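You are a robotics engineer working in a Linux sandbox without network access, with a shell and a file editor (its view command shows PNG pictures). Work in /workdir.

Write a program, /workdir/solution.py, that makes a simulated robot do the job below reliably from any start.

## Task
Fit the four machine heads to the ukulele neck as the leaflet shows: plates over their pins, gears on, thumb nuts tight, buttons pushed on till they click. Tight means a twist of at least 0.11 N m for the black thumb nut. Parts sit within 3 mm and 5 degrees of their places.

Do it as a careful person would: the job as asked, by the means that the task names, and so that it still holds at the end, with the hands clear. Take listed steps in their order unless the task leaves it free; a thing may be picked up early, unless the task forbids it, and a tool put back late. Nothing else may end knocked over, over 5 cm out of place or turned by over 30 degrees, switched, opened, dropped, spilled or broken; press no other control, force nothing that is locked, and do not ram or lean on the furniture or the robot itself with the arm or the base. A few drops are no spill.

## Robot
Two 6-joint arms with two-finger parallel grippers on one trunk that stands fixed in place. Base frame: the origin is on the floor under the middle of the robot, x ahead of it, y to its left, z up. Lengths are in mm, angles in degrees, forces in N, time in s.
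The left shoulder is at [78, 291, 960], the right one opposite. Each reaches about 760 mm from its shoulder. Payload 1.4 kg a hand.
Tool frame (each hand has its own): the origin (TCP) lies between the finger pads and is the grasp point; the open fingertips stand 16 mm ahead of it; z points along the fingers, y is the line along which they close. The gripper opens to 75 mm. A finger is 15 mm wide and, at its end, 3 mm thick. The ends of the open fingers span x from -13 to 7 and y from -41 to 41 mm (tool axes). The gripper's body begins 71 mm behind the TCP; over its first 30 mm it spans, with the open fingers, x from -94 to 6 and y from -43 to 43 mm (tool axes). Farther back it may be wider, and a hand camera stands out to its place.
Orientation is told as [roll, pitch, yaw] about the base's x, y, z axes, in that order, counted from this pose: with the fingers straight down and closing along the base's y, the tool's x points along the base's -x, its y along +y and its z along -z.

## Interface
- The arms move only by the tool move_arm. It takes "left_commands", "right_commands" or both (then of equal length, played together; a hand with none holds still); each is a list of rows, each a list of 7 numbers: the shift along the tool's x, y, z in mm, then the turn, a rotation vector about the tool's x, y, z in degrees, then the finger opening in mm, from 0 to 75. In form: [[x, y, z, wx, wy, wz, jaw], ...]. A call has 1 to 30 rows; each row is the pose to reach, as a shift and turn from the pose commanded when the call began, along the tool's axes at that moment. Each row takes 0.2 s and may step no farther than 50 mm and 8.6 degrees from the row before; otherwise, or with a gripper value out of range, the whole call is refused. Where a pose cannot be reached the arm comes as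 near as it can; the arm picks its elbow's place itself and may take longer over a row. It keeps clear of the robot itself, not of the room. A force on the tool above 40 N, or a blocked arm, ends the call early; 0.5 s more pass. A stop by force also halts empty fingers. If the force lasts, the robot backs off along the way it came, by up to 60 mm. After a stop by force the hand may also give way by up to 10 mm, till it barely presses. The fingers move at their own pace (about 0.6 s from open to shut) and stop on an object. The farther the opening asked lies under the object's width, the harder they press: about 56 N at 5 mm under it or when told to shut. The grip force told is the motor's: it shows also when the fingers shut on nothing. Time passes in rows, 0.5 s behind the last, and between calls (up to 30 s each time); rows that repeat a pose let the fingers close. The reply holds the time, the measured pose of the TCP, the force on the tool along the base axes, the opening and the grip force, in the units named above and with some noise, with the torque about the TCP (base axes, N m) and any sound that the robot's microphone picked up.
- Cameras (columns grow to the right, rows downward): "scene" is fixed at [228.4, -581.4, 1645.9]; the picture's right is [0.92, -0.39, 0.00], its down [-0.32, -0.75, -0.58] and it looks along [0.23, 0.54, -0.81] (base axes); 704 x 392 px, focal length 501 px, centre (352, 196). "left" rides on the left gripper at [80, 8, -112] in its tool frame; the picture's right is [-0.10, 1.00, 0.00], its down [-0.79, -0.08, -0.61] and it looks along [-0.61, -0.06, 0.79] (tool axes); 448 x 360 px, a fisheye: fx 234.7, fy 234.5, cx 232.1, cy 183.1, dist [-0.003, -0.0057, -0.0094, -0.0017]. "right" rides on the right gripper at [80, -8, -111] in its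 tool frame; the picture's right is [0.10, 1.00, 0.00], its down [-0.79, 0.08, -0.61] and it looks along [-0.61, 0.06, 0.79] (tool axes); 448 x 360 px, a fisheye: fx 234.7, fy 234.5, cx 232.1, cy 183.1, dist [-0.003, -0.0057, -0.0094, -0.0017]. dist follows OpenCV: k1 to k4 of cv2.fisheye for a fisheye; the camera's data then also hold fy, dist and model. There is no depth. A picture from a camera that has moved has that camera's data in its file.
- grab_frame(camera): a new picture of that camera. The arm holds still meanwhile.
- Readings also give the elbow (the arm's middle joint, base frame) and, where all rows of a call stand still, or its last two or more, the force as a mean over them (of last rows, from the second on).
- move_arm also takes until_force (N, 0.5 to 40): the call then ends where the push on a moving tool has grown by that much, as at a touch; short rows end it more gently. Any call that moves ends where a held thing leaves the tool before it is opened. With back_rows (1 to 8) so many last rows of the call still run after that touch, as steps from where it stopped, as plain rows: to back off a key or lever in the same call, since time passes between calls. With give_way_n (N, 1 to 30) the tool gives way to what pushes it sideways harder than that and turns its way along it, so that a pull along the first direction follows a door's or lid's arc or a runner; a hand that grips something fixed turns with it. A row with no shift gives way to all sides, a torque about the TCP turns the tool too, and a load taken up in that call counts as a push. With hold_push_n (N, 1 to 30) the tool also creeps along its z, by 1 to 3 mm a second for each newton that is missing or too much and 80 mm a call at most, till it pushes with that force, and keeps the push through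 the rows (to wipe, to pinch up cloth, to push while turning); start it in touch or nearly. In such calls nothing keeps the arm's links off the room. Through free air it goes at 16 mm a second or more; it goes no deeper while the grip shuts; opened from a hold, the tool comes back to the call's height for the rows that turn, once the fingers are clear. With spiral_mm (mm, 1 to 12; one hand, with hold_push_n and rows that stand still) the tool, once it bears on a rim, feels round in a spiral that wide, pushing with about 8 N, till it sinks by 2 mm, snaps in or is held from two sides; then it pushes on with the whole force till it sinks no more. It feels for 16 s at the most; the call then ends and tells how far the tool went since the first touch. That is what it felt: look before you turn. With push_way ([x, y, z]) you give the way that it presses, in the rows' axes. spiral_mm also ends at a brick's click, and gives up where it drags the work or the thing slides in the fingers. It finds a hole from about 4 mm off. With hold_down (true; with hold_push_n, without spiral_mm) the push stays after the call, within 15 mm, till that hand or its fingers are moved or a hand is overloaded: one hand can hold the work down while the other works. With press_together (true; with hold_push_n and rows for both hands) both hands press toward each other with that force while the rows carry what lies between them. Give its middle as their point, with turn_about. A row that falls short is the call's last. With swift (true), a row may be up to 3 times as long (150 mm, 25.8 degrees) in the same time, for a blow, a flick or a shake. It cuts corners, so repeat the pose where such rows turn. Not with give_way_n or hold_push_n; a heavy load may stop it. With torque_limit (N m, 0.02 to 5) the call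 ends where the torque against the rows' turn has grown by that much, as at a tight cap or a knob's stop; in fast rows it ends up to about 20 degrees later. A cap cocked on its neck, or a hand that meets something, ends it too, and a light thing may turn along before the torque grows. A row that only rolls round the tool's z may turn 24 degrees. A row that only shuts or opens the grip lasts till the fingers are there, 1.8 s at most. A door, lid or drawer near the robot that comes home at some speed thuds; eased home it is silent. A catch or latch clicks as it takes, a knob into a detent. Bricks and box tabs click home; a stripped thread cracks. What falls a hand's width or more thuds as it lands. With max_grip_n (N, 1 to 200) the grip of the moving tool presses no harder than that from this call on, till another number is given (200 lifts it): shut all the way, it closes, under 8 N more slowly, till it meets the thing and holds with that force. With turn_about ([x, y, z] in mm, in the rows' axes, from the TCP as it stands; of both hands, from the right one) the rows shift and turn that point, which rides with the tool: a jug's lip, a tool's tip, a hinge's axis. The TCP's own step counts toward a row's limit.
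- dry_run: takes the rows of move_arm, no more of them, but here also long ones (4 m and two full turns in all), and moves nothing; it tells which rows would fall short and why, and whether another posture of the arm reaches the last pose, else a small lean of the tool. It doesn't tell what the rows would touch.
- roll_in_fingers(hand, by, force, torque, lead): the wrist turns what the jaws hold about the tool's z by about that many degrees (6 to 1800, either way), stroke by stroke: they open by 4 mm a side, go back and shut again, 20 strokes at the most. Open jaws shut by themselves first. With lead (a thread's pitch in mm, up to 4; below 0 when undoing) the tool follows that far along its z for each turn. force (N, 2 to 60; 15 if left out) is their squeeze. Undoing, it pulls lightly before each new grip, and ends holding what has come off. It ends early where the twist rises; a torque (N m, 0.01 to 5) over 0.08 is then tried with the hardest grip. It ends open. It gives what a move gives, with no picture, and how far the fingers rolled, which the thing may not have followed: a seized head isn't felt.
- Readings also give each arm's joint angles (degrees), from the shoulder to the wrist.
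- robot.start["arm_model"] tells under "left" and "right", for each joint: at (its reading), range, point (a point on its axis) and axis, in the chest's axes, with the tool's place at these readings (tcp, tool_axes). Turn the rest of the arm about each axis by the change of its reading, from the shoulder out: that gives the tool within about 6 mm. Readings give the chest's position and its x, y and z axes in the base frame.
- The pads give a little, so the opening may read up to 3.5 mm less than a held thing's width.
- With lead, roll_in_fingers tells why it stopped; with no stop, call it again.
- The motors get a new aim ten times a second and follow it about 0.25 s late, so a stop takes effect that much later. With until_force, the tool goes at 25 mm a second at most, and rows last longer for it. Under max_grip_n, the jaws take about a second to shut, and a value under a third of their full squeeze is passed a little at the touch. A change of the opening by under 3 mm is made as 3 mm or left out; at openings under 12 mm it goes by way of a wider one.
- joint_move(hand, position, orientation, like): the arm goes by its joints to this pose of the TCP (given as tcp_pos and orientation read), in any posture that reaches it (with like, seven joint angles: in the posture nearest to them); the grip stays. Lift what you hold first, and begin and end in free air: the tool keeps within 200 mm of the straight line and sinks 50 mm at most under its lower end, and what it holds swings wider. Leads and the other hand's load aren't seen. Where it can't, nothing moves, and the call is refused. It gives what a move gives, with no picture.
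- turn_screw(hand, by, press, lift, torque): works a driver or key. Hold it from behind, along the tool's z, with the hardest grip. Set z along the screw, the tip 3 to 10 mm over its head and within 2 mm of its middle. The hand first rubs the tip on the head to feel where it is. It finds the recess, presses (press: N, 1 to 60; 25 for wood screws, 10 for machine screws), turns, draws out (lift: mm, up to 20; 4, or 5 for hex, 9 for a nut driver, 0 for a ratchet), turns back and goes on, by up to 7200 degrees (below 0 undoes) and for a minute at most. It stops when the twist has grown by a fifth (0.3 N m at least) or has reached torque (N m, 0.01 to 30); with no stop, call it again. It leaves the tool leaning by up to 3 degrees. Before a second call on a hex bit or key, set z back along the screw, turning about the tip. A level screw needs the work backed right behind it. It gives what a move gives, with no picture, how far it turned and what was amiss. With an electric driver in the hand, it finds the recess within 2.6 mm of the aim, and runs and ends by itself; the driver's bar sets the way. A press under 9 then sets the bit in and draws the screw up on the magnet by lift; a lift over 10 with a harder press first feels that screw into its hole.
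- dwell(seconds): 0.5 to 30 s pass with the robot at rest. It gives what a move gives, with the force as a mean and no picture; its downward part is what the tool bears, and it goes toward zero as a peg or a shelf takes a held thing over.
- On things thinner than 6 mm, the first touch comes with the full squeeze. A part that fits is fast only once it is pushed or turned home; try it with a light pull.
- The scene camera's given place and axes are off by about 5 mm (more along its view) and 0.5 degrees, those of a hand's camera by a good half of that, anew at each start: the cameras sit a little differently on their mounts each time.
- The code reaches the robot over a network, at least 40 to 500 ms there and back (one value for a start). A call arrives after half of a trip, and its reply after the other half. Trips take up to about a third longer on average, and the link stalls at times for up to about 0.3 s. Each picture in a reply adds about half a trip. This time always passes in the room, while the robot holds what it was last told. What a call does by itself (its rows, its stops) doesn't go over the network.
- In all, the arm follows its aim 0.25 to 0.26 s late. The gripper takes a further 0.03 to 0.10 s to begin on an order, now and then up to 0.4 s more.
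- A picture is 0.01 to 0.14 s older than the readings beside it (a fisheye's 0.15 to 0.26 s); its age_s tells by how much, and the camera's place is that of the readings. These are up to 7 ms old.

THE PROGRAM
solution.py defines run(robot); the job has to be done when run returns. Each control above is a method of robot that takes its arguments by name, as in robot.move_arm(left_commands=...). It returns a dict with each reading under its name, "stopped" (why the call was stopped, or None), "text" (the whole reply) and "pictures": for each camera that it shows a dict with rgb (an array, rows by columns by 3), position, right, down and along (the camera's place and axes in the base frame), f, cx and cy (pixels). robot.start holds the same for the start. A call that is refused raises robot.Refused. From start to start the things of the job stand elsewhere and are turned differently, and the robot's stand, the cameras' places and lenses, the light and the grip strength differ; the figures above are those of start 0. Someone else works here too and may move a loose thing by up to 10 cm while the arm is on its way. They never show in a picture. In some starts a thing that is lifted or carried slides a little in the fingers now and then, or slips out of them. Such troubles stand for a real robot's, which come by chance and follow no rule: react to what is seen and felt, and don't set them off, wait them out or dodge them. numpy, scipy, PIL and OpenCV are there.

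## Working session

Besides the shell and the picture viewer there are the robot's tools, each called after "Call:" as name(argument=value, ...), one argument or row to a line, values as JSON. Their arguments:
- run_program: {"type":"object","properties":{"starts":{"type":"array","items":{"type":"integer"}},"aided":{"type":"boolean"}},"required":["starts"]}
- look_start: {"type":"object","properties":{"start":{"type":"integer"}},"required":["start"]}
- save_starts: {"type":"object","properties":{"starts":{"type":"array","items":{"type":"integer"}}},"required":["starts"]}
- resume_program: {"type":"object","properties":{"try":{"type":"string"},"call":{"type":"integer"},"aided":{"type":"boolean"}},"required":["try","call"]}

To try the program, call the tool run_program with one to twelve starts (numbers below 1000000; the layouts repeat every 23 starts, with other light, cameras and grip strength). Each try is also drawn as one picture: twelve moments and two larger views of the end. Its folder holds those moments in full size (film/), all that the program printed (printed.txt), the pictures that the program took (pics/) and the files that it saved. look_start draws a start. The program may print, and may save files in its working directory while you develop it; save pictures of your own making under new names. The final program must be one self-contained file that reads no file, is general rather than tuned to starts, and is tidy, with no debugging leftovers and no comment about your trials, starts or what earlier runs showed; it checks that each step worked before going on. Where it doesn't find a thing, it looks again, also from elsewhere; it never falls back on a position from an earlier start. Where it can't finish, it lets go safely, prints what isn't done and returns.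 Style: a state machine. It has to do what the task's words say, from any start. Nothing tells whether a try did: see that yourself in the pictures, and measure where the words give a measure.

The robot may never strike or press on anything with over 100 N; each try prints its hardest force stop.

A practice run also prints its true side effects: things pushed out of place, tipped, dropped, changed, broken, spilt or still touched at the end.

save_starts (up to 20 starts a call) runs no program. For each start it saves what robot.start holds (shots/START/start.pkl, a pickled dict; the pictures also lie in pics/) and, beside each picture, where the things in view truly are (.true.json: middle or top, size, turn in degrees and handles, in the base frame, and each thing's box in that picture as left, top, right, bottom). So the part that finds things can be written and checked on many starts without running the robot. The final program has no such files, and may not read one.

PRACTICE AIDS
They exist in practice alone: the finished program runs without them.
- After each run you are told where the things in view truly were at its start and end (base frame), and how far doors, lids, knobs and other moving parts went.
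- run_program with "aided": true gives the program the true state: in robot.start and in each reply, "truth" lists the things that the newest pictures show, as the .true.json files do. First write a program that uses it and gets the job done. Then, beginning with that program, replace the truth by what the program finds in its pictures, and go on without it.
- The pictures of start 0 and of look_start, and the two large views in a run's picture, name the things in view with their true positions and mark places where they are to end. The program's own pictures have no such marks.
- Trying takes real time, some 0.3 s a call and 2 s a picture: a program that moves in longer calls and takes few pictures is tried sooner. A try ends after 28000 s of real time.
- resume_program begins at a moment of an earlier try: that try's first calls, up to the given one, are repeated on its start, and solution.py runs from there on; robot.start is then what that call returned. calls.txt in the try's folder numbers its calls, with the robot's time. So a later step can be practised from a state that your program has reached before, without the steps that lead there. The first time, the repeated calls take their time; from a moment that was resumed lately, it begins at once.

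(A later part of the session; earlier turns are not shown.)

```bash
cd /workdir && cat dev/src/73_parts.py dev/src/75_survey.py dev/src/80_grasp.py dev/src/82_slide.py
```

```text
# ------------------------------------------------------------------------------- finding parts

@dataclass
class Find:
    """A part that the pictures show on the bench."""
    kind: str
    pose: np.ndarray
    support: float
    snugness: float = 0.0

    @property
    def middle(self):
        return carry(self.pose, SHAPES[self.kind].middle)


# For each kind: the radius that it fills on the bench and the ring round it that it leaves free.
BLOBS = {"plate": (14, 30, 36), "gear": (9, 16, 21), "nut": (7, 14, 19), "button": (10, 18, 23)}


def blobs(shop, views, kind, centre, reach):
    """Places on the bench where the views have a patch of this kind's colour and size, best first."""
    steps = span(reach + 40, 2.0)
    cells = grid(centre[0] + steps, centre[1] + steps, [shop.bench.pose[2, 3] + (2 if kind == "plate" else 5)])
    total, count = np.zeros((2, len(cells)), np.float32)
    for view in views:
        near = np.flatnonzero(np.linalg.norm(cells - view.camera[:3, 3], axis=1) < 600)
        colour, shown = view.colours(cells[near])
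        weight = shown * unscreened(shop, view.camera[:3, 3], cells[near]) * (300 / np.linalg.norm(cells[near] - view.camera[:3, 3], axis=1)) ** 4
        if kind == "plate":
            total[near] += weight * (1 - likeness("bench", colour)) * ramp(colour[:, 1], 0.08, -0.02)
        else:
            total[near] += weight * likeness(SHAPES[kind].solids[0].material, colour)
        count[near] += weight
    share = (total / (count + 0.01)).reshape(len(steps), -1)
    inner, low, high = BLOBS[kind]
    radii = np.linalg.norm(grid(span(high, 2.0), span(high, 2.0)), axis=1).reshape(len(span(high, 2.0)), -1)
    disc, ring = radii <= inner, (radii >= low) & (radii <= high)
    merit = cv2.filter2D(share, -1, (disc / disc.sum() - ring / ring.sum()).astype(np.float32))
    peaks = np.flatnonzero((merit > 0.4) & (merit == cv2.dilate(merit, np.ones((inner + 1, inner + 1), np.uint8))))
    peaks = peaks[(np.abs(cells[peaks, :2] - centre[:2]).max(1) <= reach) & (shop.beside_neck(cells[peaks]) > 2)]
    return cells[peaks[np.argsort(-merit.ravel()[peaks])][:14]]


def identify(shop, views, kind, place, skip=None):
    """Fit a kind's shape near a place in the nearest views that show it."""
    shape = SHAPES[kind]
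    views = [view for view in views if view.colours(place[None])[1][0] and unscreened(shop, view.camera[:3, 3], place[None])[0]]
    views = sorted(views, key=lambda view: np.linalg.norm(view.camera[:3, 3] - place))[:4]
    trackers = [(shop.tracker(view, shape, skip), inverse(view.camera)) for view in views]
    shifts = np.pad(grid(span(5, 1.7), span(5, 1.7)), ((0, 0), (0, 4)))
    trials = []
    for yaw in range(0, 360, 10) if kind in ("plate", "button") else [0]:
        pose = flat(*place[:2], shop.bench.pose[2, 3], yaw)
        merit = sum((tracker.scores(into @ pose, shifts, 2.0) for tracker, into in trackers[:2]), np.zeros(len(shifts)))
        trials.append((merit.max(), pose @ twisted(shifts[merit.argmax()])))
    finds = []
    for _, pose in sorted(trials, key=lambda trial: -trial[0])[:5]:
        cov = np.diag(np.square([2.5, 2.5, 0.5, 0.1, 0.1, 8 if len(trials) > 1 else 0]))
        sightings = [(tracker.fit(into @ pose, into @ pose, cov, (3, 2, 1.5)), into) for tracker, into in trackers]
        sightings = [(sighting, inverse(into) @ sighting.pose) for sighting, into in sightings if sighting.count >= 12]
        if sightings:
            weights = np.array([sighting.count for sighting, _ in sightings]) ** 2
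            twist = np.average([twist_of(inverse(pose) @ seen) for _, seen in sightings], axis=0, weights=weights)
            marks = np.average([(sighting.support, sighting.snugness) for sighting, _ in sightings], axis=0, weights=weights)
            finds.append(Find(kind, pose @ twisted(twist * (1, 1, 0, 0, 0, 1)), *marks))
    return max(finds, key=lambda find: find.snugness, default=Find(kind, flat(*place), 0.0))


def detect(shop, views, kinds, centre, reach, skip=None):
    """The parts that the views show round a place, the surest first, no two in one spot."""
    finds = [identify(shop, views, kind, place, skip) for kind in kinds for place in blobs(shop, views, kind, centre, reach)]
    kept = []
    for find in sorted(finds, key=lambda find: -find.support):
        if find.support > 0.3 and all(np.linalg.norm(find.middle - other.middle) > 22 for other in kept):
            kept.append(find)
    return kept


# -------------------------------------------------------------------------------------- survey

def find_neck(shop):
    """Look about from high up and match the neck's shape to the mahogany that shows."""
    views = []
    for inward, turn in ((-5, 0), (30, 10), (10, -35), (25, 45)):
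        for arm in shop.arms:
            way = -np.sign(arm.linkage.foot[1])
            shop.travel(arm, lookout(arm, way * inward, 250, 50, 18, way * turn), 75)
            views.append(shop.look(arm))
            shop.measure_fingers(views[-1])
        if len(views) >= 4:
            merit, x, y, z, yaw = max(match_neck(views, z) for z in arm.linkage.foot[2] - np.arange(120, 241, 30))
            trace("neck", merit, x, y, z, yaw)  # dev
            if merit > 0.4:
                shop.bench = Thing(shop.belief, "bench", None, None, flat(0, 0, z - NECK_HEIGHT), [0, 0, 25, 0, 0, 0])
                shop.neck = Thing(shop.belief, "neck", NECK, shop.bench, flat(x, y, NECK_HEIGHT, yaw), [25, 25, 0.2, 0.05, 0.05, 5])
                return views
    raise Trouble("the neck is not to be seen")


def match_neck(views, z):
    cells = grid(np.arange(100, 900, 6), np.arange(-700, 700, 6), [z])
    total, count = np.zeros((2, len(cells)), np.float32)
    for view in views:
        colour, shown = view.colours(cells)
        weight = shown / np.linalg.norm(cells - view.camera[:3, 3], axis=1) ** 4 * 400 ** 4
        total += weight * likeness("wood", colour) * ramp(colour[:, 1], 0.25, 0.15)
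        count += weight
    wood = (total / (count + 0.05)).reshape(134, 234)
    best = []
    for yaw in range(-90, 91, 5):
        stencil = np.zeros((121, 121), np.uint8)
        for outline in (HEADSTOCK, grid((-22, 22), (-330, -100))[[0, 1, 3, 2]]):
            corners = carry(spin(2, yaw), np.c_[outline, 0 * outline[:, 0]])[:, 1::-1] / 6 + 60
            cv2.fillConvexPoly(stencil, cv2.convexHull(np.round(corners).astype(np.int32)), 1)
        rim = cv2.dilate(stencil, np.ones((11, 11), np.uint8)) - stencil
        merit = cv2.filter2D(wood, -1, (stencil / stencil.sum() - rim / rim.sum()).astype(np.float32), borderType=cv2.BORDER_CONSTANT)
        best.append((merit.max(), *cells[merit.argmax()], yaw))
    return max(best)


def find_leaflet(shop):
    """Find the plane behind the neck in which all views agree on the leaflet's print, then its edges."""
    def poses(options):
        return shop.neck.pose @ frame(np.c_[options[:, :2], np.full(len(options), -NECK_HEIGHT)]) @ spin(2, options[:, 2])

    def best(options, count):
        marks = (np.array([sample(view.detail, view.picture.project(carry(into @ pose, sheet))) for view, into in views])
                 for pose in poses(options))
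        return options[np.argsort([(mark ** 2).sum() - (mark.sum(0) ** 2).sum() for mark in marks])[:count]]

    views = [(view, inverse(view.camera)) for view in shop.survey]
    sheet = carry(spin(1, 30), grid([0], span(220, 6), np.arange(70, 290, 6)))
    coarse = best(grid(np.arange(25, 200, 6), [-110], span(22, 2)), 5)
    middle = poses(best(np.vstack([option + grid(span(4, 1.4), [0], span(1.2, 0.6)) for option in coarse]), 1))[0]
    twists = np.outer(span(180, 3), np.eye(6)[1])
    merit = sum(shop.tracker(view, LEAFLET, shop.leaflet).sparse_scores(into @ middle, twists) for view, into in views)
    local = inverse(shop.bench.pose) @ middle @ twisted(twists[np.argmax(merit)])
    shop.leaflet = Thing(shop.belief, "leaflet", LEAFLET, shop.bench, local, [2, 3, 0, 0, 0, 0.5])
    trace("leaflet", twist_of(shop.leaflet.seen_from(shop.neck)), merit.max())  # dev


def viewpoints(shop, arm, target, distances, lowest):
    """Postures, clear of everything, from which the camera has the target well in view."""
    options = grid(distances, span(105, 15), np.arange(-20, 41, 10))
    gaze = unit(np.array([0, -0.28, 1.0]))
    points = carry(arm.model.mount, options[:, :1] * gaze)
    poses = hand_pose(target, bearing(target - arm.linkage.foot) + options[:, 1], options[:, 2], points)
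    q = arm.model.joints_for(poses)
    tips = carry(poses, TIP)
    fit = (arm.linkage.spare(q) > 6) & (tips[:, 2] > shop.bench.pose[2, 3] + lowest)
    fit[fit] = shop.clearance(arm, q[fit], 75) > 25
    return poses[fit], options[fit]


def calibrate(shop, arm, distances, lowest, count):
    """See the headstock from postures that differ as much as they can."""
    taken, seen = [], 0
    for _ in range(count + 2):
        poses, options = viewpoints(shop, arm, shop.neck.pose[:3, 3], distances, lowest)
        if seen == count or not len(poses):
            break
        marks = options / (60, 60, 18)
        if taken:
            merit = np.linalg.norm(marks[:, None] - taken, axis=2).min(1) - 0.5 * marks[:, 0] - 0.3 * np.abs(marks[:, 1])
        else:
            merit = -np.abs(marks[:, 1]) - 0.5 * marks[:, 0]
        taken.append(marks[merit.argmax()])
        shop.travel(arm, poses[merit.argmax()], 75)
        view = shop.look(arm)
        shop.survey.append(view)
        seen += view.anchored
    return seen


def cover(shop, arm, cells, wanted, count, height=190):
    """Take the views that show most of the cells; wanted tells how many more views each needs."""
    options = grid(span(75, 15), np.arange(200, 481, 40), (-15, 0, 15), span(80, 40))
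    poses = lookout(arm, options[:, 0], options[:, 1], shop.bench.pose[2, 3] + height - arm.linkage.foot[2], options[:, 2], options[:, 3])
    q = arm.model.joints_for(poses)
    local = carry(inverse(shop.neck.pose) @ poses, (0, 0, 0))
    fit = (arm.linkage.spare(q) > 6) & (np.abs(local[:, 1]) < 330) & (local[:, 0] < 40)
    fit[fit] = shop.clearance(arm, q[fit], 75) > 30
    poses, sample_view = poses[fit], next(view for view in shop.survey if view.model is arm.model)
    worth = []
    for camera in poses @ arm.model.mount:
        shown = sample(sample_view.open_pixels, sample_view.picture.project(carry(inverse(camera), cells))) > 0.5
        shown[shown] = unscreened(shop, camera[:3, 3], cells[shown], margin=10)
        worth.append(shown * ramp(np.linalg.norm(cells - camera[:3, 3], axis=1), 560, 380))
    worth, views = np.array(worth), []
    for _ in range(count * (len(poses) > 0)):
        gains = worth @ np.maximum(wanted, 0) ** 2
        best = gains.argmax()
        if gains[best] < 0.02 * len(cells):
            break
        wanted -= worth[best]
        shop.travel(arm, poses[best], 75)
        views.append(shop.look(arm))
        worth[np.linalg.norm((poses @ arm.model.mount - poses[best] @ arm.model.mount)[:, :3, 3], axis=1) < 60] = 0
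    return views


def bench_cells(shop):
    """Points all over the part of the bench that the arms can get at."""
    cells = carry(shop.neck.pose, grid(span(320, 22), span(440, 30), [4 - NECK_HEIGHT]))
    reach = np.min([np.linalg.norm(cells[:, :2] - arm.linkage.foot[:2], axis=1) for arm in shop.arms], axis=0)
    return cells[(reach < 760) & (shop.distances(cells) > 0) & (shop.beside_neck(cells) > 10)]


def survey(shop):
    lookouts = find_neck(shop)
    shop.survey = []
    arms = sorted(shop.arms, key=lambda arm: np.linalg.norm(arm.linkage.foot - shop.neck.pose[:3, 3]))
    for arm in arms:
        shop.park(shop.other(arm))
        if not calibrate(shop, arm, (260, 320, 400, 500), 190, 3):
            raise Trouble(f"the {arm.side} camera does not make out the headstock")
    shop.survey += lookouts
    find_leaflet(shop)
    cells = bench_cells(shop)
    wanted = np.full(len(cells), 3.0)
    for arm in arms[::-1]:
        shop.park(shop.other(arm))
        calibrate(shop, arm, (180, 220), 95, 2)
        shop.survey += cover(shop, arm, cells, wanted, 5)
    find_leaflet(shop)
    shop.heights = Heights(shop)
    shop.heights.leave_out([])


# ------------------------------------------------------------------------------------- grasps

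@dataclass(frozen=True)
class Kind:
    """How a kind of part is held, and where it ends in the frame of its seat."""
    name: str
    pinch: tuple  # where the pads take it, and the height of their lowest corner
    top: tuple  # where a fingertip can slide it
    width: float
    opening: float
    is_round: bool
    home: tuple
    entry: tuple  # from its home to where the fitting begins
    threaded: float = 0  # a height over its home at which its hole is surely round the post
    margin: float = 0
    rest: float = 0  # how high over its home it comes to rest


KINDS = {
    "plate": Kind("machine head plate", (0, SHAFT_Y, PLATE_THICKNESS), (0, 5, PLATE_THICKNESS), 8, 18, False,
                  (0, 0, 0), (0, 0, 22), 13, 2.5),
    "gear": Kind("brass gear", (0, 0, 2), (0, 0, 8), 24, 38, True, (0, 0, PLATE_THICKNESS), (0, 0, 20), 11, 2.5),
    "nut": Kind("thumb nut", (0, 0, 2), (0, 0, 10), 18, 32, True, (0, 0, PLATE_THICKNESS + 8), (0, 0, 11), 6, 1, 6.2),
    "button": Kind("tuning button", (-1, 0, 0), (0, 0, 9), 27.5, 41, False, (-43.5, SHAFT_Y, SHAFT_Z - 4.5), (-15, 0, 0)),
}
TILTS = np.arange(-30, 46, 5.0)
HEADINGS = np.arange(0, 360, 15.0)
HOVER = 35


def grip_pose(place, heading, tilt):
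    """The hand with its pads over a place and their lowest corner at its height."""
    pinch = np.stack(np.broadcast_arrays(np.interp(tilt, (0, 45), (-0.8, 2)), 0, 12), -1)
    pose = hand_pose(place, heading, tilt, pinch)
    pose[..., 2, 3] += np.asarray(place)[..., 2] - carry(pose, TOES)[..., 2].min(-1)
    return pose


@dataclass
class Grasp:
    """An arm, with the hand's heading told from the part's x axis, and its tilt."""
    arm: Arm
    turn: float
    tilt: float

    def pose(self, kind, pose):
        return grip_pose(carry(pose, KINDS[kind].pinch), yaw_of(pose) + self.turn, self.tilt)


def awkwardness(shop, arm, ways, opening, skip=None, as_it_is=False):
    """What speaks against each way, a list of the hand's poses; infinite where it can't be taken."""
    q = arm.model.joints_for(np.array(ways))
    spare = arm.linkage.spare(q).min(0)
    cost = np.full(spare.shape, np.inf)
    fit = spare > 4.5
    if fit.any():
        room = shop.clearance(arm, q[:, fit], opening, skip, True, as_it_is).min(0)
        cost[fit] = np.where(room > 1, 20 / np.clip(room, 1, 15) + 20 / np.minimum(spare[fit] - 3, 25), np.inf)
    return cost


def grasp_costs(shop, kind, poses, turns, skip=None, entry=(0, 0, 0)):
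    """The costs of holding a part at these poses, over arm, pose, turn and tilt."""
    places = carry(poses, KINDS[kind].pinch)[:, None, None]
    hands = grip_pose(places, (yaw_of(poses)[:, None] + turns)[..., None], TILTS)
    before = frame(poses[:, :3, :3] @ np.array(entry, float))[:, None, None] @ hands
    ways = [hands, raised(before, HOVER if entry[2] == 0 else 10)] + [before] * bool(entry[0])
    taste = np.abs(TILTS - 8) / 12
    return np.array([awkwardness(shop, arm, ways, KINDS[kind].opening, skip) + taste for arm in shop.arms])


def free_spots(shop, part):
    """Bare places on the bench, well apart, where a part can be set down."""
    heights = shop.heights
    room = heights.spread(heights.bare).ravel()
    for other in shop.parts:
        if other is not part and other.parent is shop.bench:
            room = np.minimum(room, np.linalg.norm(heights.cells - other.middle[:2], axis=1) - other.shape.radius)
    room = np.minimum(room, shop.beside_neck(np.c_[heights.cells, np.zeros(len(room))]) - 15)
    reach = np.array([np.linalg.norm(heights.cells - arm.linkage.foot[:2], axis=1) for arm in shop.arms])
    merit = np.minimum(room, part.shape.radius + 25) - 0.08 * np.abs(reach - 390).min(0) - 0.03 * reach.max(0)
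    merit[room < part.shape.radius + 6] = -np.inf
    spots = []
    while len(spots) < 10 and np.isfinite(merit.max()):
        spots.append(heights.cells[merit.argmax()])
        merit[np.linalg.norm(heights.cells - spots[-1], axis=1) < 55] = -np.inf
    return np.array(spots).reshape(-1, 2)


def spot_poses(shop, part, spots, options):
    """The part's poses for options of (the spot's number, yaw)."""
    centres = np.c_[spots[options[:, 0].astype(int)], np.full(len(options), shop.bench.pose[2, 3])]
    return frame(centres) @ spin(2, options[:, 1]) @ flat(*-part.shape.middle[:2])


@dataclass
class Plan:
    """How to take a part, and the level pose to bring it to: its home, or a stop on the bench."""
    grasp: Grasp
    goal: np.ndarray
    direct: bool
    cost: float


def plan_move(shop, part, home, stops=True, whim=0):
    """The cheapest grasp that gets a part home, if need be by setting it down and taking it anew.

    A whim varies the choice, so that what has failed isn't tried in just the same way."""
    kind = KINDS[part.kind]
    turns = HEADINGS if kind.is_round else np.array([0.0, 180.0])

    def by_hold(costs):
        """A round part is held alike from every heading."""
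        return costs.min(2, keepdims=True) if kind.is_round else costs

    taking = grasp_costs(shop, part.kind, part.pose[None], turns, part)
    taking += int(whim) * shop.random.uniform(0, 1, taking.shape)
    fitting = grasp_costs(shop, part.kind, home[None], turns, part, kind.entry)
    goals, ending, onward = home[None], fitting, np.zeros(1)
    if stops and np.isfinite(taking.min()) and (taking + by_hold(fitting)).min() > 16:
        spots = free_spots(shop, part)
        options = grid(np.arange(len(spots)), [0] if kind.is_round else HEADINGS)
        poses = spot_poses(shop, part, spots, options)
        resting = grasp_costs(shop, part.kind, poses, turns, part)
        holds, rest = by_hold(resting), by_hold(fitting)
        for _ in range(2):
            after = (holds + rest).min((0, 2, 3)) + 4
            rest = np.minimum(rest, (holds + after[:, None, None]).min(1, keepdims=True, initial=np.inf))
        goals, ending, onward = np.concatenate([goals, poses]), np.concatenate([fitting, resting], 1), np.append(0, after)
    total = taking + by_hold(ending) + onward[:, None, None]
    side, goal, turn, tilt = np.unravel_index(total.argmin(), total.shape)
    swivel = turns[ending[side, goal, :, tilt].argmin()] - turns[turn] if kind.is_round else 0
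    return Plan(Grasp(shop.arms[side], turns[turn], TILTS[tilt]), goals[goal] @ spin(2, swivel), goal == 0, total.min())


# --------------------------------------------------------------- sliding parts out of corners

@dataclass
class Slide:
    """An arm's pose with a fingertip on a part's top, that point of the tool, and the way to go."""
    arm: Arm
    hand: np.ndarray
    toe: np.ndarray
    shift: np.ndarray
    cost: float


def pokes(arm, place):
    """The shut hand in all manner of attitudes with its lowest corner at a place, and those corners."""
    options = grid(np.arange(-50, 71, 5), span(45, 11), span(110, 22))
    hands = spin(2, bearing(place - arm.linkage.foot)) @ spin(1, 180 - options[:, 0]) @ spin(0, options[:, 1]) @ spin(2, options[:, 2])
    toes = SHUT_TOES[carry(hands, SHUT_TOES)[..., 2].argmin(1)]
    return frame(place) @ hands @ frame(-toes), toes


def free_shifts(shop, part):
    """Shifts along the bench by which a part meets nothing and ends on bare wood."""
    angles, lengths = np.radians(HEADINGS), np.arange(10, 201, 10)
    shifts = np.c_[np.cos(angles), np.sin(angles), 0 * angles][:, None] * lengths[:, None]
    rim = carry(part.pose, part.shape.corners)[::1 + len(part.shape.corners) // 40]
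    points = np.concatenate([np.zeros((len(angles), 1, 3)), shifts], 1)[:, :, None] + rim
    local = carry(inverse(shop.neck.pose), points)
    room = np.minimum(shop.distances(points), box_distance(local[..., :2], (-30, -400), (30, 90)))
    for other in shop.parts:
        if other is not part and other.parent is shop.bench and other.trust > 0.4:
            local = carry(inverse(other.pose), points)[..., :2]
            room = np.minimum(room, box_distance(local, other.shape.corners.min(0)[:2], other.shape.corners.max(0)[:2]))
    room = room.min(-1)
    free = np.cumprod(room[:, 1:] > np.minimum(room[:, :1] - 1, 5), axis=1) > 0
    free &= shop.heights.at(shop.heights.spread(shop.heights.bare), part.middle + shifts) > part.shape.radius
    return shifts[free & np.isin(lengths, (30, 50, 70, 100, 130, 160, 200))]


def plan_slide(shop, part):
    """The best way to slide a part, with a fingertip on its top, to where a hand can take it."""
    kind, shifts = KINDS[part.kind], free_shifts(shop, part)
    turns = HEADINGS[::2] if kind.is_round else np.array([0.0, 180.0])
    after = np.linalg.norm(shifts, axis=1) / 25 + np.max(
        [grasp_costs(shop, part.kind, frame(shifts * share) @ part.pose, turns, part).min((0, 2, 3)) for share in (0.8, 1)], axis=0)
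    best = Slide(None, None, None, None, np.inf)
    for arm in shop.arms:
        hands, toes = pokes(arm, carry(part.pose, kind.top))
        first = awkwardness(shop, arm, [hands, raised(hands, 20)], 0, part, True) + (180 - lean_of(hands)) / 15
        kept = np.argsort(first)[:min(np.isfinite(first).sum(), 60)]
        for number in np.argsort(after)[:30]:
            if len(kept) and first.min() + after[number] < best.cost:
                ways = [frame(shifts[number] * share) @ hands[kept] for share in np.linspace(0, 1, 6)]
                cost = awkwardness(shop, arm, ways + [raised(ways[-1], 20)], 0, part, True) + first[kept] + after[number]
                if cost.min() < best.cost:
                    best = Slide(arm, hands[kept[cost.argmin()]], toes[kept[cost.argmin()]], shifts[number], cost.min())
    return best


def slide(shop, part, plan):
    arm = plan.arm
    hand = frame(carry(part.pose, KINDS[part.kind].top) - carry(plan.hand, plan.toe)) @ plan.hand
    arm.glide(raised(hand, 4))
    arm.glide(hand, plan.toe, 3.5 * DOWN)
    note("poke", carry(inverse(part.pose) @ arm.pose, plan.toe), arm.force)  # dev
    shares = np.linspace(0, 1, int(np.linalg.norm(plan.shift) / 5) + 1)
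    q = arm.model.joints_for(frame(np.outer(shares, plan.shift)) @ hand)
    arm.play([row + arm.strain(row, plan.toe, 4 * DOWN + 1.2 * unit(plan.shift)) for row in q])
    moved = (carry(arm.pose, plan.toe) - carry(hand, plan.toe)) * (1, 1, 0)
    note("slid", moved, plan.shift, arm.force)  # dev
    lay(shop, part, frame(moved) @ part.pose, 2)
    arm.move([arm.model.q])
    arm.lift(25)
```

```bash
cd /workdir && cat dev/src/85_skills.py dev/src/86_stock.py dev/src/87_nut.py dev/src/88_button.py
```

```text
# ------------------------------------------------------------------------------------- skills

DOWN = np.array([0.0, 0.0, -1.0])
ON_BENCH = np.array([3, 3, 0, 0, 0, 8.0])
IN_HAND = np.array([2.5, 1, 2.5, 3, 8, 5.0])
ON_SEAT = np.array([0.4, 0.4, 0.3, 0.5, 0.5, 1.5])
OFF_SEAT = np.array([2, 2, 5, 5, 5, 5.0])


class Missing(Trouble):
    """A part is not where it was last seen."""


def slack_of(part, slack):
    """A round part's turn about its own axis doesn't show."""
    return slack * (1, 1, 1, 1, 1, not KINDS[part.kind].is_round)


def lay(shop, part, pose, doubt):
    """From now on the part lies flat on the bench near this pose."""
    local = inverse(shop.bench.pose) @ pose
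    part.put(shop.bench, flat(*local[:2, 3], 0, yaw_of(local)), slack_of(part, ON_BENCH * doubt))


def hand_for(arm, pose):
    """The hand's pose that gives its part this pose."""
    return pose @ inverse(arm.held.seen_from(arm.model))


def touch_down(shop, arm, pose, level):
    """Lower the fingers' ends on to something at a level over the bench, and learn the hand's height."""
    toe = TOES[carry(pose, TOES)[:, 2].argmin()]
    for _ in range(3):
        arm.glide(pose, toe, 2.5 * DOWN)
        if arm.model.pose_at(arm.aimed_joints)[2, 3] < arm.pose[2, 3] - 1.5 or arm.force[2] > 1.5:
            break
        pose = raised(pose, -3)
    above = carry(arm.pose, toe)[2] - shop.bench.pose[2, 3] - level
    if above > 4.5:
        raise Trouble("the fingers came down on top of something")
    shop.note_touch(arm.model, toe, shop.bench, level)


def pick(shop, part, grasp):
    arm, kind = grasp.arm, KINDS[part.kind]
    arm.move([arm.model.joints_for(raised(grasp.pose(part.kind, part.pose), 15 - kind.pinch[2]))], kind.opening, settle=True)
    if not shop.measure(shop.look(arm), part, slack=slack_of(part, ON_BENCH)):
        raise Missing(f"the {kind.name} has gone")
    if part.parent is shop.bench:
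        level = kind.pinch[2] * (part.kind == "plate")
        touch_down(shop, arm, raised(grasp.pose(part.kind, part.pose), level - kind.pinch[2]), level)
    arm.glide(grasp.pose(part.kind, part.pose))
    note("pick off", twist_of(inverse(grasp.pose(part.kind, part.pose)) @ arm.pose))  # dev
    arm.set_jaw(kind.width + 4, kind.width - 1, 0, 0, 0)
    note("gap", arm.gap, arm.reply[arm.side + "_finger_force"])  # dev
    if not -4 < arm.gap - kind.width < 2.5:
        raise Missing(f"the fingers did not close on the {kind.name}")
    take_over(arm, part, grasp.turn)
    arm.move([arm.model.joints_for(raised(arm.pose, HOVER))], step=12)


def take_over(arm, part, turn):
    """The part is in the fingers: they have centred it and turned it square."""
    kind, hand = KINDS[part.kind], arm.pose
    pinch = carry(part.pose, kind.pinch)
    pinch -= hand[:3, 1] * ((pinch - hand[:3, 3]) @ hand[:3, 1])
    heading = np.degrees(np.arctan2(-hand[0, 1], hand[1, 1]))
    pose = flat(*pinch, heading - (0 if kind.is_round else turn)) @ frame(-np.array(kind.pinch))
    part.put(arm.model, inverse(hand) @ pose, slack_of(part, np.array([0.7, 0.4, 0.4, 0.8, 0.8, 1.5])))
    arm.held = part


def check_hold(shop, arm):
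    """Look at the held part, and at the neck if it shows. Returns the view, if the part is made out."""
    part = arm.held
    if not holds(arm):
        raise Missing(f"the {KINDS[part.kind].name} has slipped out")
    view = shop.look(arm)
    return view if shop.measure(view, part, 0.4, 10, slack_of(part, IN_HAND)) else None


def holds(arm):
    return arm.held is not None and arm.gap > KINDS[arm.held.kind].width - 5


def let_go(shop, arm, parent, opening):
    part, arm.held = arm.held, None
    if part is not None:
        part.hand_over(parent)
    q = arm.model.q
    arm.play([q] * 5, [arm.jaw, arm.jaw, opening, opening, opening])
    arm.glide(raised(arm.pose, 18), step=6)


def set_down(shop, arm, goal):
    """Lay the held part on the bench."""
    part = arm.held
    shop.travel(arm, hand_for(arm, raised(goal, 25)))
    check_hold(shop, arm)
    arm.glide(hand_for(arm, goal), carry(part.seen_from(arm.model), KINDS[part.kind].pinch), 3 * DOWN, step=4)
    note("set down at", part.seen_from(shop.bench)[2, 3], arm.force)  # dev
    let_go(shop, arm, shop.bench, KINDS[part.kind].opening)
    lay(shop, part, part.pose, 0.5)


def offset(shop, part, home):
    """The part's twist from its home, which is told in the neck's frame."""
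    return twist_of(inverse(home) @ part.seen_from(shop.neck))


def line_up(shop, arm, goal):
    """Bring the held part to a pose in the neck's frame, looking and correcting."""
    seen = False
    for attempt in range(4):
        view = check_hold(shop, arm)
        seen |= view is not None
        off = offset(shop, arm.held, goal)
        note("line up", seen, off, arm.held.doubt(shop.neck))  # dev
        if view and view.anchored and attempt and np.linalg.norm(off[:3]) < 1.8:
            return
        hand = hand_for(arm, shop.neck.pose @ goal)
        if np.linalg.norm(off[3:]) > 15 or arm.linkage.spare(arm.model.joints_for(hand)) < 1:
            raise Trouble("the part has shifted too far in the fingers")
        arm.glide(hand)
    if not seen:
        raise Trouble("the part can't be made out in the fingers")


def lower(shop, arm, home, height, force=0, aside=(0, 0)):
    """Bring the held part to a height over its home and press. Returns the height that it gets to."""
    point = arm.held.seen_from(arm.model)[:3, 3]
    arm.glide(hand_for(arm, shop.neck.pose @ flat(*aside, height) @ home), point, force * DOWN)
    note("lower", height, force, offset(shop, arm.held, home), arm.force)  # dev
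    return offset(shop, arm.held, home)[2]


def ring(count, radius):
    """Places to try, the first in the middle, then ever farther out."""
    turns = np.arange(count)
    return radius * np.sqrt(turns / (count - 1))[:, None] * np.c_[np.cos(2.4 * turns), np.sin(2.4 * turns)]


def thread(shop, arm, home):
    """Get the held part's hole over the tip of its post, lifting off and looking again where it misses."""
    kind = KINDS[arm.held.kind]
    for aside in ring(7, 2.5):
        if lower(shop, arm, home, kind.threaded, 3 * (kind.name == "thumb nut"), aside) < kind.threaded + kind.margin:
            return
        lower(shop, arm, home, kind.entry[2] - 1)
        check_hold(shop, arm)
    raise Trouble(f"the {kind.name} misses its post")


def work_down(shop, arm, home, height, attempt, lean=6, press=2.0, drag=2.5):
    """Coax the held part past what it has caught on at a height."""
    angle = 2.4 * attempt
    way = arm.pose[:3, 1] * np.cos(angle) + np.cross(arm.pose[:3, 1], DOWN) * np.sin(angle)
    goal = hand_for(arm, shop.neck.pose @ raised(home, height))
    arm.coax(goal, arm.held.seen_from(arm.model)[:3, 3], press * DOWN, drag * way, lean, True)
    note("coax", attempt, offset(shop, arm.held, home), arm.force)  # dev
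    return offset(shop, arm.held, home)[2]


def sink(shop, arm, home):
    """Get the held part past the shoulder of its post and down to its home."""
    kind = KINDS[arm.held.kind]
    shoulder = SHOULDER - kind.home[2]
    height = lower(shop, arm, home, shoulder - 3.5)
    for attempt in range(6):
        if height < shoulder - 2:
            return lower(shop, arm, home, 0, 3)
        height = work_down(shop, arm, home, shoulder - 1, attempt)
    raise Trouble(f"the {kind.name} does not go down its post")


def find_on_seat(shop, arm, part, pose):
    """Look for a part that was let go near a pose in the neck's frame, also from higher up."""
    for rise in (0, 25, 30):
        if rise:
            shop.travel(arm, raised(arm.pose, rise), 50)
        part.put(shop.neck, pose, slack_of(part, ON_SEAT))
        if shop.measure(shop.look(arm), part, slack=slack_of(part, OFF_SEAT)):
            return True
    return False


# ------------------------------------------------------------------------------- keeping stock

def take_stock(shop, views, kinds, centre, reach):
    """Add the parts that the views show and that aren't known yet. Returns how many are likely ones."""
    added = 0
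    for find in detect(shop, views, kinds, centre, reach):
        if all(np.linalg.norm(find.middle - part.middle) > 20 for part in shop.parts):
            part = Thing(shop.belief, find.kind, SHAPES[find.kind], shop.bench, np.eye(4), np.zeros(6))
            lay(shop, part, find.pose, 1)
            part.trust = find.support
            shop.parts.append(part)
            added += part.trust > 0.5
    shop.heights.leave_out([part for part in shop.parts if part.parent is shop.bench and part.trust > 0.4])
    return added


def look_round(shop, kind, centre, reach):
    """Take new views of the bench round a place until they show a part of the kind that isn't known yet."""
    cells = bench_cells(shop)
    cells = cells[np.linalg.norm(cells[:, :2] - centre[:2], axis=1) < reach]
    wanted, views = np.full(len(cells), 3.0), []
    for arm in sorted(shop.arms, key=lambda arm: np.linalg.norm(arm.linkage.foot - centre)):
        shop.park(shop.other(arm))
        views += cover(shop, arm, cells, wanted, 2 + reach // 150, shop.random.uniform(130, 190))
        if take_stock(shop, views, [kind], centre, reach):
            return True
    return False


def confirm(shop, view, part):
    """Make sure from close by that a part lies where it is thought to, and how it is turned."""
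    if not shop.measure(view, part, slack=slack_of(part, ON_BENCH)):
        return False
    find = identify(shop, [view], part.kind, part.middle, part)
    note("confirm", part.kind, find.support, find.snugness, wrap(yaw_of(find.pose) - yaw_of(part.pose)))  # dev
    if not KINDS[part.kind].is_round and abs(wrap(yaw_of(find.pose) - yaw_of(part.pose))) > 15 and find.support > 0.7:
        lay(shop, part, find.pose, 0.5)
    return True


def resting_place(shop, arm):
    """A level pose on a bare spot of the bench to which the hand can bring what it holds."""
    part = arm.held
    spots = free_spots(shop, part)
    options = grid(np.arange(len(spots)), HEADINGS)
    poses = spot_poses(shop, part, spots, options)
    hands = hand_for(arm, poses)
    cost = awkwardness(shop, arm, [hands, raised(hands, HOVER)], KINDS[part.kind].opening, part)
    if not np.isfinite(cost.min(initial=np.inf)):
        raise Trouble("there is no place to lay the part down")
    return poses[(cost + np.linalg.norm(twist_of(inverse(arm.pose) @ hands), axis=1) / 100).argmin()]


# ---------------------------------------------------------------------------- turning the nuts

class NutTurner:
    """Turns a thumb nut with the fingers, stroke by stroke, sweeping just over the worm."""

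    HEIGHT, STEP, OPENING = 13.0, 12, 29
    LIGHT_GRIP = 15  # slips on the nut before it can harm the thread
    SEATED_TWIST, TIGHT_TWIST = 0.1, 0.25  # as read, with the wrist's friction in them

    def __init__(self, shop, nut, home):
        self.shop, self.nut, self.home = shop, nut, home
        self.arm, self.tilt, self.arc = self.best_arc()
        note("ARC", self.arm.side, self.tilt, self.arc[[0, -1]])  # dev

    def hands(self, headings, tilt, rise=0):
        return grip_pose(carry(self.shop.neck.pose, (*self.home[:2, 3], self.HEIGHT + rise)), headings, tilt)

    def best_arc(self):
        """The arm, the tilt and the headings, clockwise, for long strokes with an upright hand."""
        headings = np.arange(204, -205, -self.STEP)
        hands = self.hands(headings, TILTS[:, None])
        arcs = []
        for arm in self.shop.arms:
            good = awkwardness(self.shop, arm, [hands, raised(hands, 25)], self.OPENING, self.nut) < 8
            for tilt, row in zip(TILTS, good):
                for first, last in np.flatnonzero(np.diff(np.r_[0, row, 0])).reshape(-1, 2):
                    trim = max(last - first - 15, 0) // 2
                    arc = headings[first + trim:last - trim]
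                    if len(arc) > 3:
                        arcs.append((np.log(len(arc) - 2) - (tilt / 30) ** 2, arm, tilt, arc))
        if not arcs:
            raise Trouble("no hand can turn the nut")
        return max(arcs, key=lambda arc: arc[0])[1:]

    def postures(self, headings, rise=0, press=0):
        q = self.arm.model.joints_for(self.hands(headings, self.tilt, rise))
        return q + np.array([self.arm.strain(row, TIP, press * DOWN) for row in q])

    def arrive(self):
        """See the nut from both ends of the arc, which also teaches the arm's errors along it."""
        self.shop.park(self.shop.other(self.arm))
        for heading in self.arc[[-1, 0]]:
            self.shop.travel(self.arm, self.hands(heading, self.tilt, 26), self.OPENING)
            self.height()

    def height(self):
        """How high over its home the nut is seen; infinite if it doesn't show."""
        self.shop.belief.loosen(self.nut, [0, 0, 1.5, 0, 0, 0])
        seen = self.shop.measure(self.shop.look(self.arm), self.nut, 0.4)
        note("HEIGHT", seen, offset(self.shop, self.nut, self.home))  # dev
        return offset(self.shop, self.nut, self.home)[2] if seen else np.inf

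    def straddle(self):
        """Have the open fingers either side of the nut, at the arc's beginning."""
        goal = self.hands(self.arc[0], self.tilt)
        for _ in range(3):
            off = carry(self.arm.pose, TIP) - carry(goal, TIP)
            note("straddle", off)  # dev
            if np.linalg.norm(off[:2]) < 2.5 and abs(off[2]) < 1.8:
                return
            self.arm.glide(goal)

    def stroke(self):
        """Turn through the arc with a light grip and come back open. Returns the twist at its end."""
        self.straddle()
        arm = self.arm
        rows = [arm.aimed_joints] * 5 + list(self.postures(self.arc[1:], press=1.5))
        slipped = arm.send(rows, 0, max_grip_n=self.LIGHT_GRIP, swift=True)
        twist, gap = arm.torque[2], arm.gap
        note("STROKE", "gap", gap, slipped, arm.force, arm.torque, arm.model.lag[5], arm.reply.get("heard"))  # dev
        self.go_back()
        if not slipped and abs(gap - KINDS["nut"].width) > 4:
            raise Missing("the thumb nut is not between the fingers")
        return np.inf if slipped else twist

    def go_back(self):
        arm = self.arm
        now = np.linalg.norm(self.postures(self.arc) - arm.model.q, axis=1).argmin()
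        back = self.postures(np.linspace(self.arc[now], self.arc[0], now * 3 // 4 + 2), rise=2.5)
        rows = [arm.model.q] * 3 + list(back) + arm.rocked(self.postures(self.arc[:1]), count=7)
        arm.play(rows, self.OPENING, max_grip_n=200, swift=True)

    def run_down(self):
        """Turn until the nut bears on the gear."""
        sweep = self.arc[0] - self.arc[-1]
        for count in range(4300 // sweep):
            stiff = self.stroke() > self.SEATED_TWIST
            if (stiff or count % 5 == 4) and self.height() < (1.2 if stiff else -0.3):
                return
        raise Trouble("the thumb nut does not run down")

    def tighten(self):
        """Turn with the full grip by a few degrees at a time until the twist is felt twice running."""
        self.straddle()
        arm, felt = self.arm, 0
        arm.set_jaw(20, 0, 0, 0)
        for q in self.postures(np.arange(self.arc[0], self.arc[-1], -3), press=1):
            if felt == 2 or arm.send([q]) or abs(arm.gap - KINDS["nut"].width) > 4.5:
                break
            felt = felt + 1 if arm.torque[2] > self.TIGHT_TWIST else 0
            note("TIGHTEN", arm.torque, arm.gap, arm.model.lag[5], arm.reply.get("heard"))  # dev
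        if felt < 2:
            self.go_back()
        else:
            let_go(self.shop, arm, None, self.OPENING)
        return felt == 2


# ------------------------------------------------------------------------ pushing the buttons on

class ButtonPusher:
    """Finds the shaft with the held button's socket and pushes the button home."""

    MOUTH = -9.3  # how far from its home the button meets the shaft's end
    PUSHES = (13, 18, 24)

    def __init__(self, shop, arm, plate):
        self.shop, self.arm, self.plate, self.button = shop, arm, plate, arm.held

    @property
    def home(self):
        return button_home(self.shop, self.plate)

    @property
    def off(self):
        return offset(self.shop, self.button, self.home)

    @property
    def socket(self):
        return carry(self.button.seen_from(self.arm.model), (13.5, 0, 4.5))

    def along(self, force):
        return force * (self.shop.neck.pose @ self.home)[:3, 0]

    def hand(self, depth):
        return hand_for(self.arm, self.shop.neck.pose @ self.home @ flat(depth, 0))

    def go(self, depth, force=0):
        self.arm.glide(self.hand(depth), self.socket, self.along(force))
        note("BUTTON", depth, force, self.off, self.arm.force)  # dev
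        return self.off

    def sight(self):
        view = check_hold(self.shop, self.arm)
        if view:
            self.shop.measure(view, self.plate, 0.5, shape=SHAFT)
        note("SHAFT", twist_of(self.plate.seen_from(self.shop.neck)), self.off)  # dev

    def offer(self, attempt, lean=10, press=1.2, drag=1.5, aside=2.0, bias=np.zeros(3)):
        """Set the socket askew on a corner of the shaft's end and coax it on."""
        arm, axes = self.arm, (self.shop.neck.pose @ self.home)[:3, :3]
        way = axes @ unit(np.array([0, 0.8 * (-1) ** (attempt // 2), 0.6 * (-1) ** attempt]))
        tipping = axes @ unit(np.array([0, 0.6 * (-1) ** (attempt // 2), 0.8 * (-1) ** attempt]))
        goal = frame(bias - aside * way) @ self.hand(self.MOUTH + 1.5)
        askew = leaned(goal, self.socket, axes[:, 0], tipping, lean)
        arm.glide(frame(-5 * axes[:, 0]) @ askew, self.socket)
        arm.glide(askew, self.socket)
        note("askew", axes.T @ (carry(arm.pose, self.socket) - carry(goal, self.socket)), arm.force)  # dev
        arm.coax(goal, self.socket, self.along(press), drag * tipping, lean, False)
        note("OFFER", attempt, self.off, arm.force)  # dev
        return self.off[0] > self.MOUTH + 2.5 and np.abs(self.off[1:3]).max() < 3.5

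    def withdraw(self):
        """Back straight off the shaft, or away from beside it."""
        arm = self.arm
        arm.glide(frame(self.along(self.MOUTH - 5 - self.off[0])) @ arm.pose, self.socket)

    def enter(self):
        for attempt in range(8):
            self.sight()
            if self.offer(attempt):
                return
            self.withdraw()
        raise Trouble("the button's socket does not find the shaft")

    def push(self):
        """Push in ever harder pulses until it clicks; without a click, try it with a light pull."""
        arm = self.arm
        self.go(-2, 2)
        for force in self.PUSHES:
            q = arm.model.joints_for(self.hand(self.off[0]))
            strain = arm.strain(q, self.socket, self.along(force))
            rising = np.linspace(0, 1, int(np.abs(strain).max() / 5) + 3)
            rows = list(q + np.outer(np.r_[rising, 1, 1, 1, rising[:0:-1], 2 / force], strain))
            arm.send(arm.between(rows[:1]) + rows[1:])
            note("PUSH", force, self.off, arm.reply.get("heard"), arm.reply["stopped"])  # dev
            if any(sound in str(arm.reply.get("heard")) for sound in ("snap", "click")):
                return
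        depth = self.off[0]
        if self.go(depth - 3, -2.5)[0] < depth - 3:
            raise Trouble("the button has not clicked")


def button_home(shop, plate):
    seat = plate.seen_from(shop.neck)
    return flat(*seat[:2, 3], 0, yaw_of(seat)) @ frame(KINDS["button"].home)
```

```bash
cd /workdir && cat dev/src/90_machine.py; cat dev/hook.py dev/build.py dev/ed.py
```

```text
# --------------------------------------------------------------------------- the state machine

@dataclass
class Step:
    """One part to fit on one seat. Its part is the one that sits there so far."""
    kind: str
    seat: int
    part: Thing = None
    done: bool = False
    setbacks: int = 0


class Job:
    """Each state is a method that does one thing, checks it and returns the next state."""

    PATIENCE = 8

    def __init__(self, robot):
        self.shop = Shop(robot)
        self.steps = {(kind, seat): Step(kind, seat) for kind in KINDS for seat in range(len(SEATS))}
        self.step = self.part = self.plan = self.goal = self.arm = None
        self.mishaps = 0

    def run(self):
        state = self.survey
        while state is not None:
            note("STATE", state.__name__)  # dev
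            try:
                state = state()
            except Trouble as trouble:
                print(f"{state.__name__}: {trouble}")
                note("TROUBLE", trouble)  # dev
                state = self.after_trouble(state)

    def after_trouble(self, state):
        self.mishaps = self.mishaps + 1 if state in (self.survey, self.recover, self.finish) else 0
        if self.mishaps >= 3 or state == self.finish:
            return self.report if state == self.finish else self.finish
        if state == self.survey:
            return self.survey
        self.step.setbacks += 1
        return self.recover

    @property
    def home(self):
        """Where the present step's part belongs, in the neck's frame."""
        if self.step.kind == "button":
            return button_home(self.shop, self.steps["plate", self.step.seat].part)
        return SEATS[self.step.seat] @ frame(KINDS[self.step.kind].home)

    def is_due(self, step):
        below = list(KINDS)[:list(KINDS).index(step.kind)]
        return not step.done and step.setbacks < self.PATIENCE and all(self.steps[kind, step.seat].done for kind in below)

    # ---- finding

    def survey(self):
        shop = self.shop
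        survey(shop)
        take_stock(shop, shop.survey, KINDS, shop.neck.pose[:3, 3], 480)
        note("SURVEYED", *[(part.kind, round(float(part.trust), 2), *part.middle[:2].round().tolist()) for part in shop.parts])  # dev
        return self.choose

    def choose(self):
        shop = self.shop
        step = self.step = next((step for step in self.steps.values() if self.is_due(step)), None)
        if step is None:
            return self.finish
        self.part, self.goal = step.part, self.home
        if step.part is not None:
            return self.check
        lacking = sum(other.kind == step.kind and other.part is None for other in self.steps.values())
        loose = [part for part in shop.parts if part.kind == step.kind and part.parent is shop.bench and part.trust > 0.4]
        if not loose:
            return self.search
        likeliest = sorted(loose, key=lambda part: -part.trust)[:lacking]
        self.part = min(likeliest, key=lambda part: min(plan_move(shop, part, shop.neck.pose @ self.home, False).cost, 40) - 10 * part.trust)
        return self.approach

    def search(self):
        """No part of the kind is known any more: look over the whole bench again."""
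        self.step.setbacks += 1
        if not look_round(self.shop, self.step.kind, self.shop.neck.pose[:3, 3], 480):
            self.step.setbacks += 2
            print(f"search: no {KINDS[self.step.kind].name} is to be seen")
        return self.choose

    def approach(self):
        """Hover over the part and make sure of its kind and its pose."""
        shop, part = self.shop, self.part
        plan = self.plan = plan_move(shop, part, shop.neck.pose @ self.home, whim=self.step.setbacks)
        note("PLAN", part.kind, self.step.seat, part.middle, plan.grasp.arm.side, plan.grasp.turn, plan.grasp.tilt, plan.direct, plan.cost, plan.goal[:3, 3], yaw_of(plan.goal))  # dev
        if not np.isfinite(plan.cost):
            raise Trouble(f"no hand can take the {KINDS[part.kind].name}")
        arm, before = plan.grasp.arm, part.pose
        self.arm = arm
        shop.park(shop.other(arm))
        shop.travel(arm, raised(plan.grasp.pose(part.kind, part.pose), HOVER), KINDS[part.kind].opening)
        if part.parent is shop.bench and not confirm(shop, shop.look(arm), part):
            return self.find_again
        change = twist_of(inverse(before) @ part.pose)
        if np.linalg.norm(change[:3]) > 15 or abs(change[5]) > 12:
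            self.step.setbacks += 0.25
            return self.approach if self.is_due(self.step) else self.choose
        return self.pick

    def find_again(self):
        """The part is not where it was: look round that place."""
        place = self.part.middle
        self.step.setbacks += 0.5
        self.step.part = None
        if self.part.trust:
            self.shop.parts.remove(self.part)
        look_round(self.shop, self.step.kind, place, 130)
        return self.choose

    # ---- moving parts

    def pick(self):
        self.step.part = None
        pick(self.shop, self.part, self.plan.grasp)
        goal = self.plan.goal @ spin(2, self.plan.grasp.turn * KINDS[self.part.kind].is_round)
        if not self.plan.direct:
            self.goal = goal
            return self.restage
        self.goal = self.home @ spin(2, yaw_of(inverse(self.shop.neck.pose @ self.home) @ goal) * KINDS[self.part.kind].is_round)
        return self.bring

    def restage(self):
        """Lay the part down where it can be taken in a better way."""
        set_down(self.shop, self.arm, self.goal)
        self.step.setbacks += 0.5
        return self.approach

    def bring(self):
        shop, arm = self.shop, self.arm
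        entry = self.goal @ frame(KINDS[self.part.kind].entry)
        shop.travel(arm, hand_for(arm, shop.neck.pose @ raised(entry, 12)))
        line_up(shop, arm, entry)
        return self.push_on if self.part.kind == "button" else self.put_on

    # ---- fitting

    def put_on(self):
        thread(self.shop, self.arm, self.goal)
        if self.part.kind != "nut":
            sink(self.shop, self.arm, self.goal)
        return self.release

    def push_on(self):
        pusher = ButtonPusher(self.shop, self.arm, self.steps["plate", self.step.seat].part)
        pusher.enter()
        pusher.push()
        self.goal = pusher.home
        return self.release

    def release(self):
        self.step.part = self.part
        self.shop.fitted.add((self.step.kind, self.step.seat))
        let_go(self.shop, self.arm, self.shop.neck, KINDS[self.part.kind].opening - 3)
        return self.check

    def check(self):
        """See whether the part sits in its place; if it sits amiss, take it again."""
        shop, part, kind = self.shop, self.part, KINDS[self.part.kind]
        if not find_on_seat(shop, self.arm, part, raised(self.goal, kind.rest)):
            return self.find_again
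        off = offset(shop, part, self.goal)
        note("AFTER", part.kind, off)  # dev
        if np.linalg.norm(off[:2]) > 2.5 or off[2] > kind.rest + 2 or np.linalg.norm(slack_of(part, off)[3:]) > 4.5:
            print(f"check: the {kind.name} sits amiss")
            self.step.setbacks += 1
            return self.approach
        if part.kind == "nut":
            return self.tighten
        self.step.done = True
        return self.choose

    def tighten(self):
        shop, plate = self.shop, self.steps["plate", self.step.seat].part
        turner = NutTurner(shop, self.part, self.goal)
        self.arm = turner.arm
        turner.arrive()
        turner.run_down()
        if not any(turner.tighten() for _ in range(3)):
            raise Trouble("the thumb nut does not get tight")
        self.step.done = True
        plate.put(shop.neck, SEATS[self.step.seat], [0.4, 0.4, 0, 0, 0, 2])
        shop.measure(shop.look(self.arm), plate, 0.35)
        note("PLATE", offset(shop, plate, SEATS[self.step.seat]))  # dev
        return self.choose

    # ---- troubles and the end

    def recover(self):
        """Free the hand, and lay down or find again what it held."""
        shop, arm = self.shop, self.arm
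        if arm is None:
            return self.choose
        if holds(arm):
            return self.put_back
        lost = arm.held is not None
        let_go(shop, arm, shop.bench, max(arm.gap, KINDS[self.step.kind].opening))
        return self.find_again if lost else self.choose

    def put_back(self):
        shop, arm, part = self.shop, self.arm, self.part
        entry = self.goal @ frame(KINDS[part.kind].entry)
        if self.plan.direct and np.linalg.norm(offset(shop, part, self.goal)[:3]) < 25:
            arm.glide(hand_for(arm, shop.neck.pose @ entry))
        arm.glide(raised(arm.pose, 15), step=6)
        set_down(shop, arm, resting_place(shop, arm))
        return self.choose

    def finish(self):
        for arm in self.shop.arms:
            if holds(arm):
                set_down(self.shop, arm, resting_place(self.shop, arm))
            self.shop.park(arm)
        return self.report

    def report(self):
        undone = [f"{KINDS[step.kind].name} {step.seat + 1}" for step in self.steps.values() if not step.done]
        print("Not done: " + ", ".join(undone) if undone else "All four machine heads are fitted.")


def run(robot):
    Job(robot).run()
import pickle as _pickle, traceback as _tb, time as _time
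_LOG=[];_NOTES=open('notes.txt','w')
def note(*a):
    print(f'[{len(_LOG)} t={_LOG[-1][2].get("t",0) if _LOG and _LOG[-1][2] else 0:.0f}]',*[np.round(x,2) if isinstance(x,(np.ndarray,float)) else x for x in a],file=_NOTES,flush=True)
def trace(tag,*a):
    if tag=='sight':
        name,tr,g,off,cov,sur,good=a
        if g.count>=8: note('  see',name,'ok' if good else 'NO',f'sup {g.support:.2f} n {g.count} sur {sur:.1f}',off)
    else: note(tag,*a)
class _Rec:
    def __init__(s,r): s._r=r;s.start=r.start;s.Refused=r.Refused
    def __getattr__(s,name):
        def call(**k):
            try: out=getattr(s._r,name)(**k)
            except s._r.Refused as e:
                _LOG.append((name,k,{'refused':str(e)}));raise
            rec={a:b for a,b in out.items() if a!='pictures'}
            if out.get('pictures'): rec['pictures']={c:{a:b for a,b in p.items() if a!='rgb'} for c,p in out['pictures'].items()}
            if 't' not in rec and _LOG: rec['t']=_LOG[-1][2].get('t',0)
            _LOG.append((name,k,rec));return out
        return call
_run=run
def run(robot):
    np.set_printoptions(suppress=True,precision=2,linewidth=200)
    t0=_time.process_time()
    try: _run(_Rec(robot))
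    finally:
        _pickle.dump((robot.start,_LOG),open('log.pkl','wb'))
        print(f'cpu {_time.process_time()-t0:.0f}')
import sys,glob,re
def source(extra=(),dev=True,upto='99'):
    s=''.join(open(f).read() for f in sorted(glob.glob('/workdir/dev/src/*.py')) if f.split('/')[-1][:2]<=upto)
    if not dev: return ''.join(l for l in s.splitlines(True) if not l.rstrip().endswith('# dev'))
    return s+''.join('\n\n'+open(f).read() for f in extra)
if __name__=='__main__':
    a=sys.argv[1:]
    open('/workdir/solution.py','w').write(source(dev=False) if a==['final'] else source(a+['/workdir/dev/hook.py']))
def sub(p,*pairs):
    import glob
    p=glob.glob('/workdir/dev/src/'+p+'*')[0];s=open(p).read()
    for a,b in zip(pairs[::2],pairs[1::2]):
        assert s.count(a)==1,(p,a,s.count(a));s=s.replace(a,b)
    open(p,'w').write(s)
def cut(p,a,b,new):
    import glob
    p=glob.glob('/workdir/dev/src/'+p+'*')[0];s=open(p).read()
    assert s.count(a)==1,(p,a,s.count(a));i=s.index(a);j=s.index(b,i+1) if b else len(s)
    open(p,'w').write(s[:i]+new+s[j:])
```

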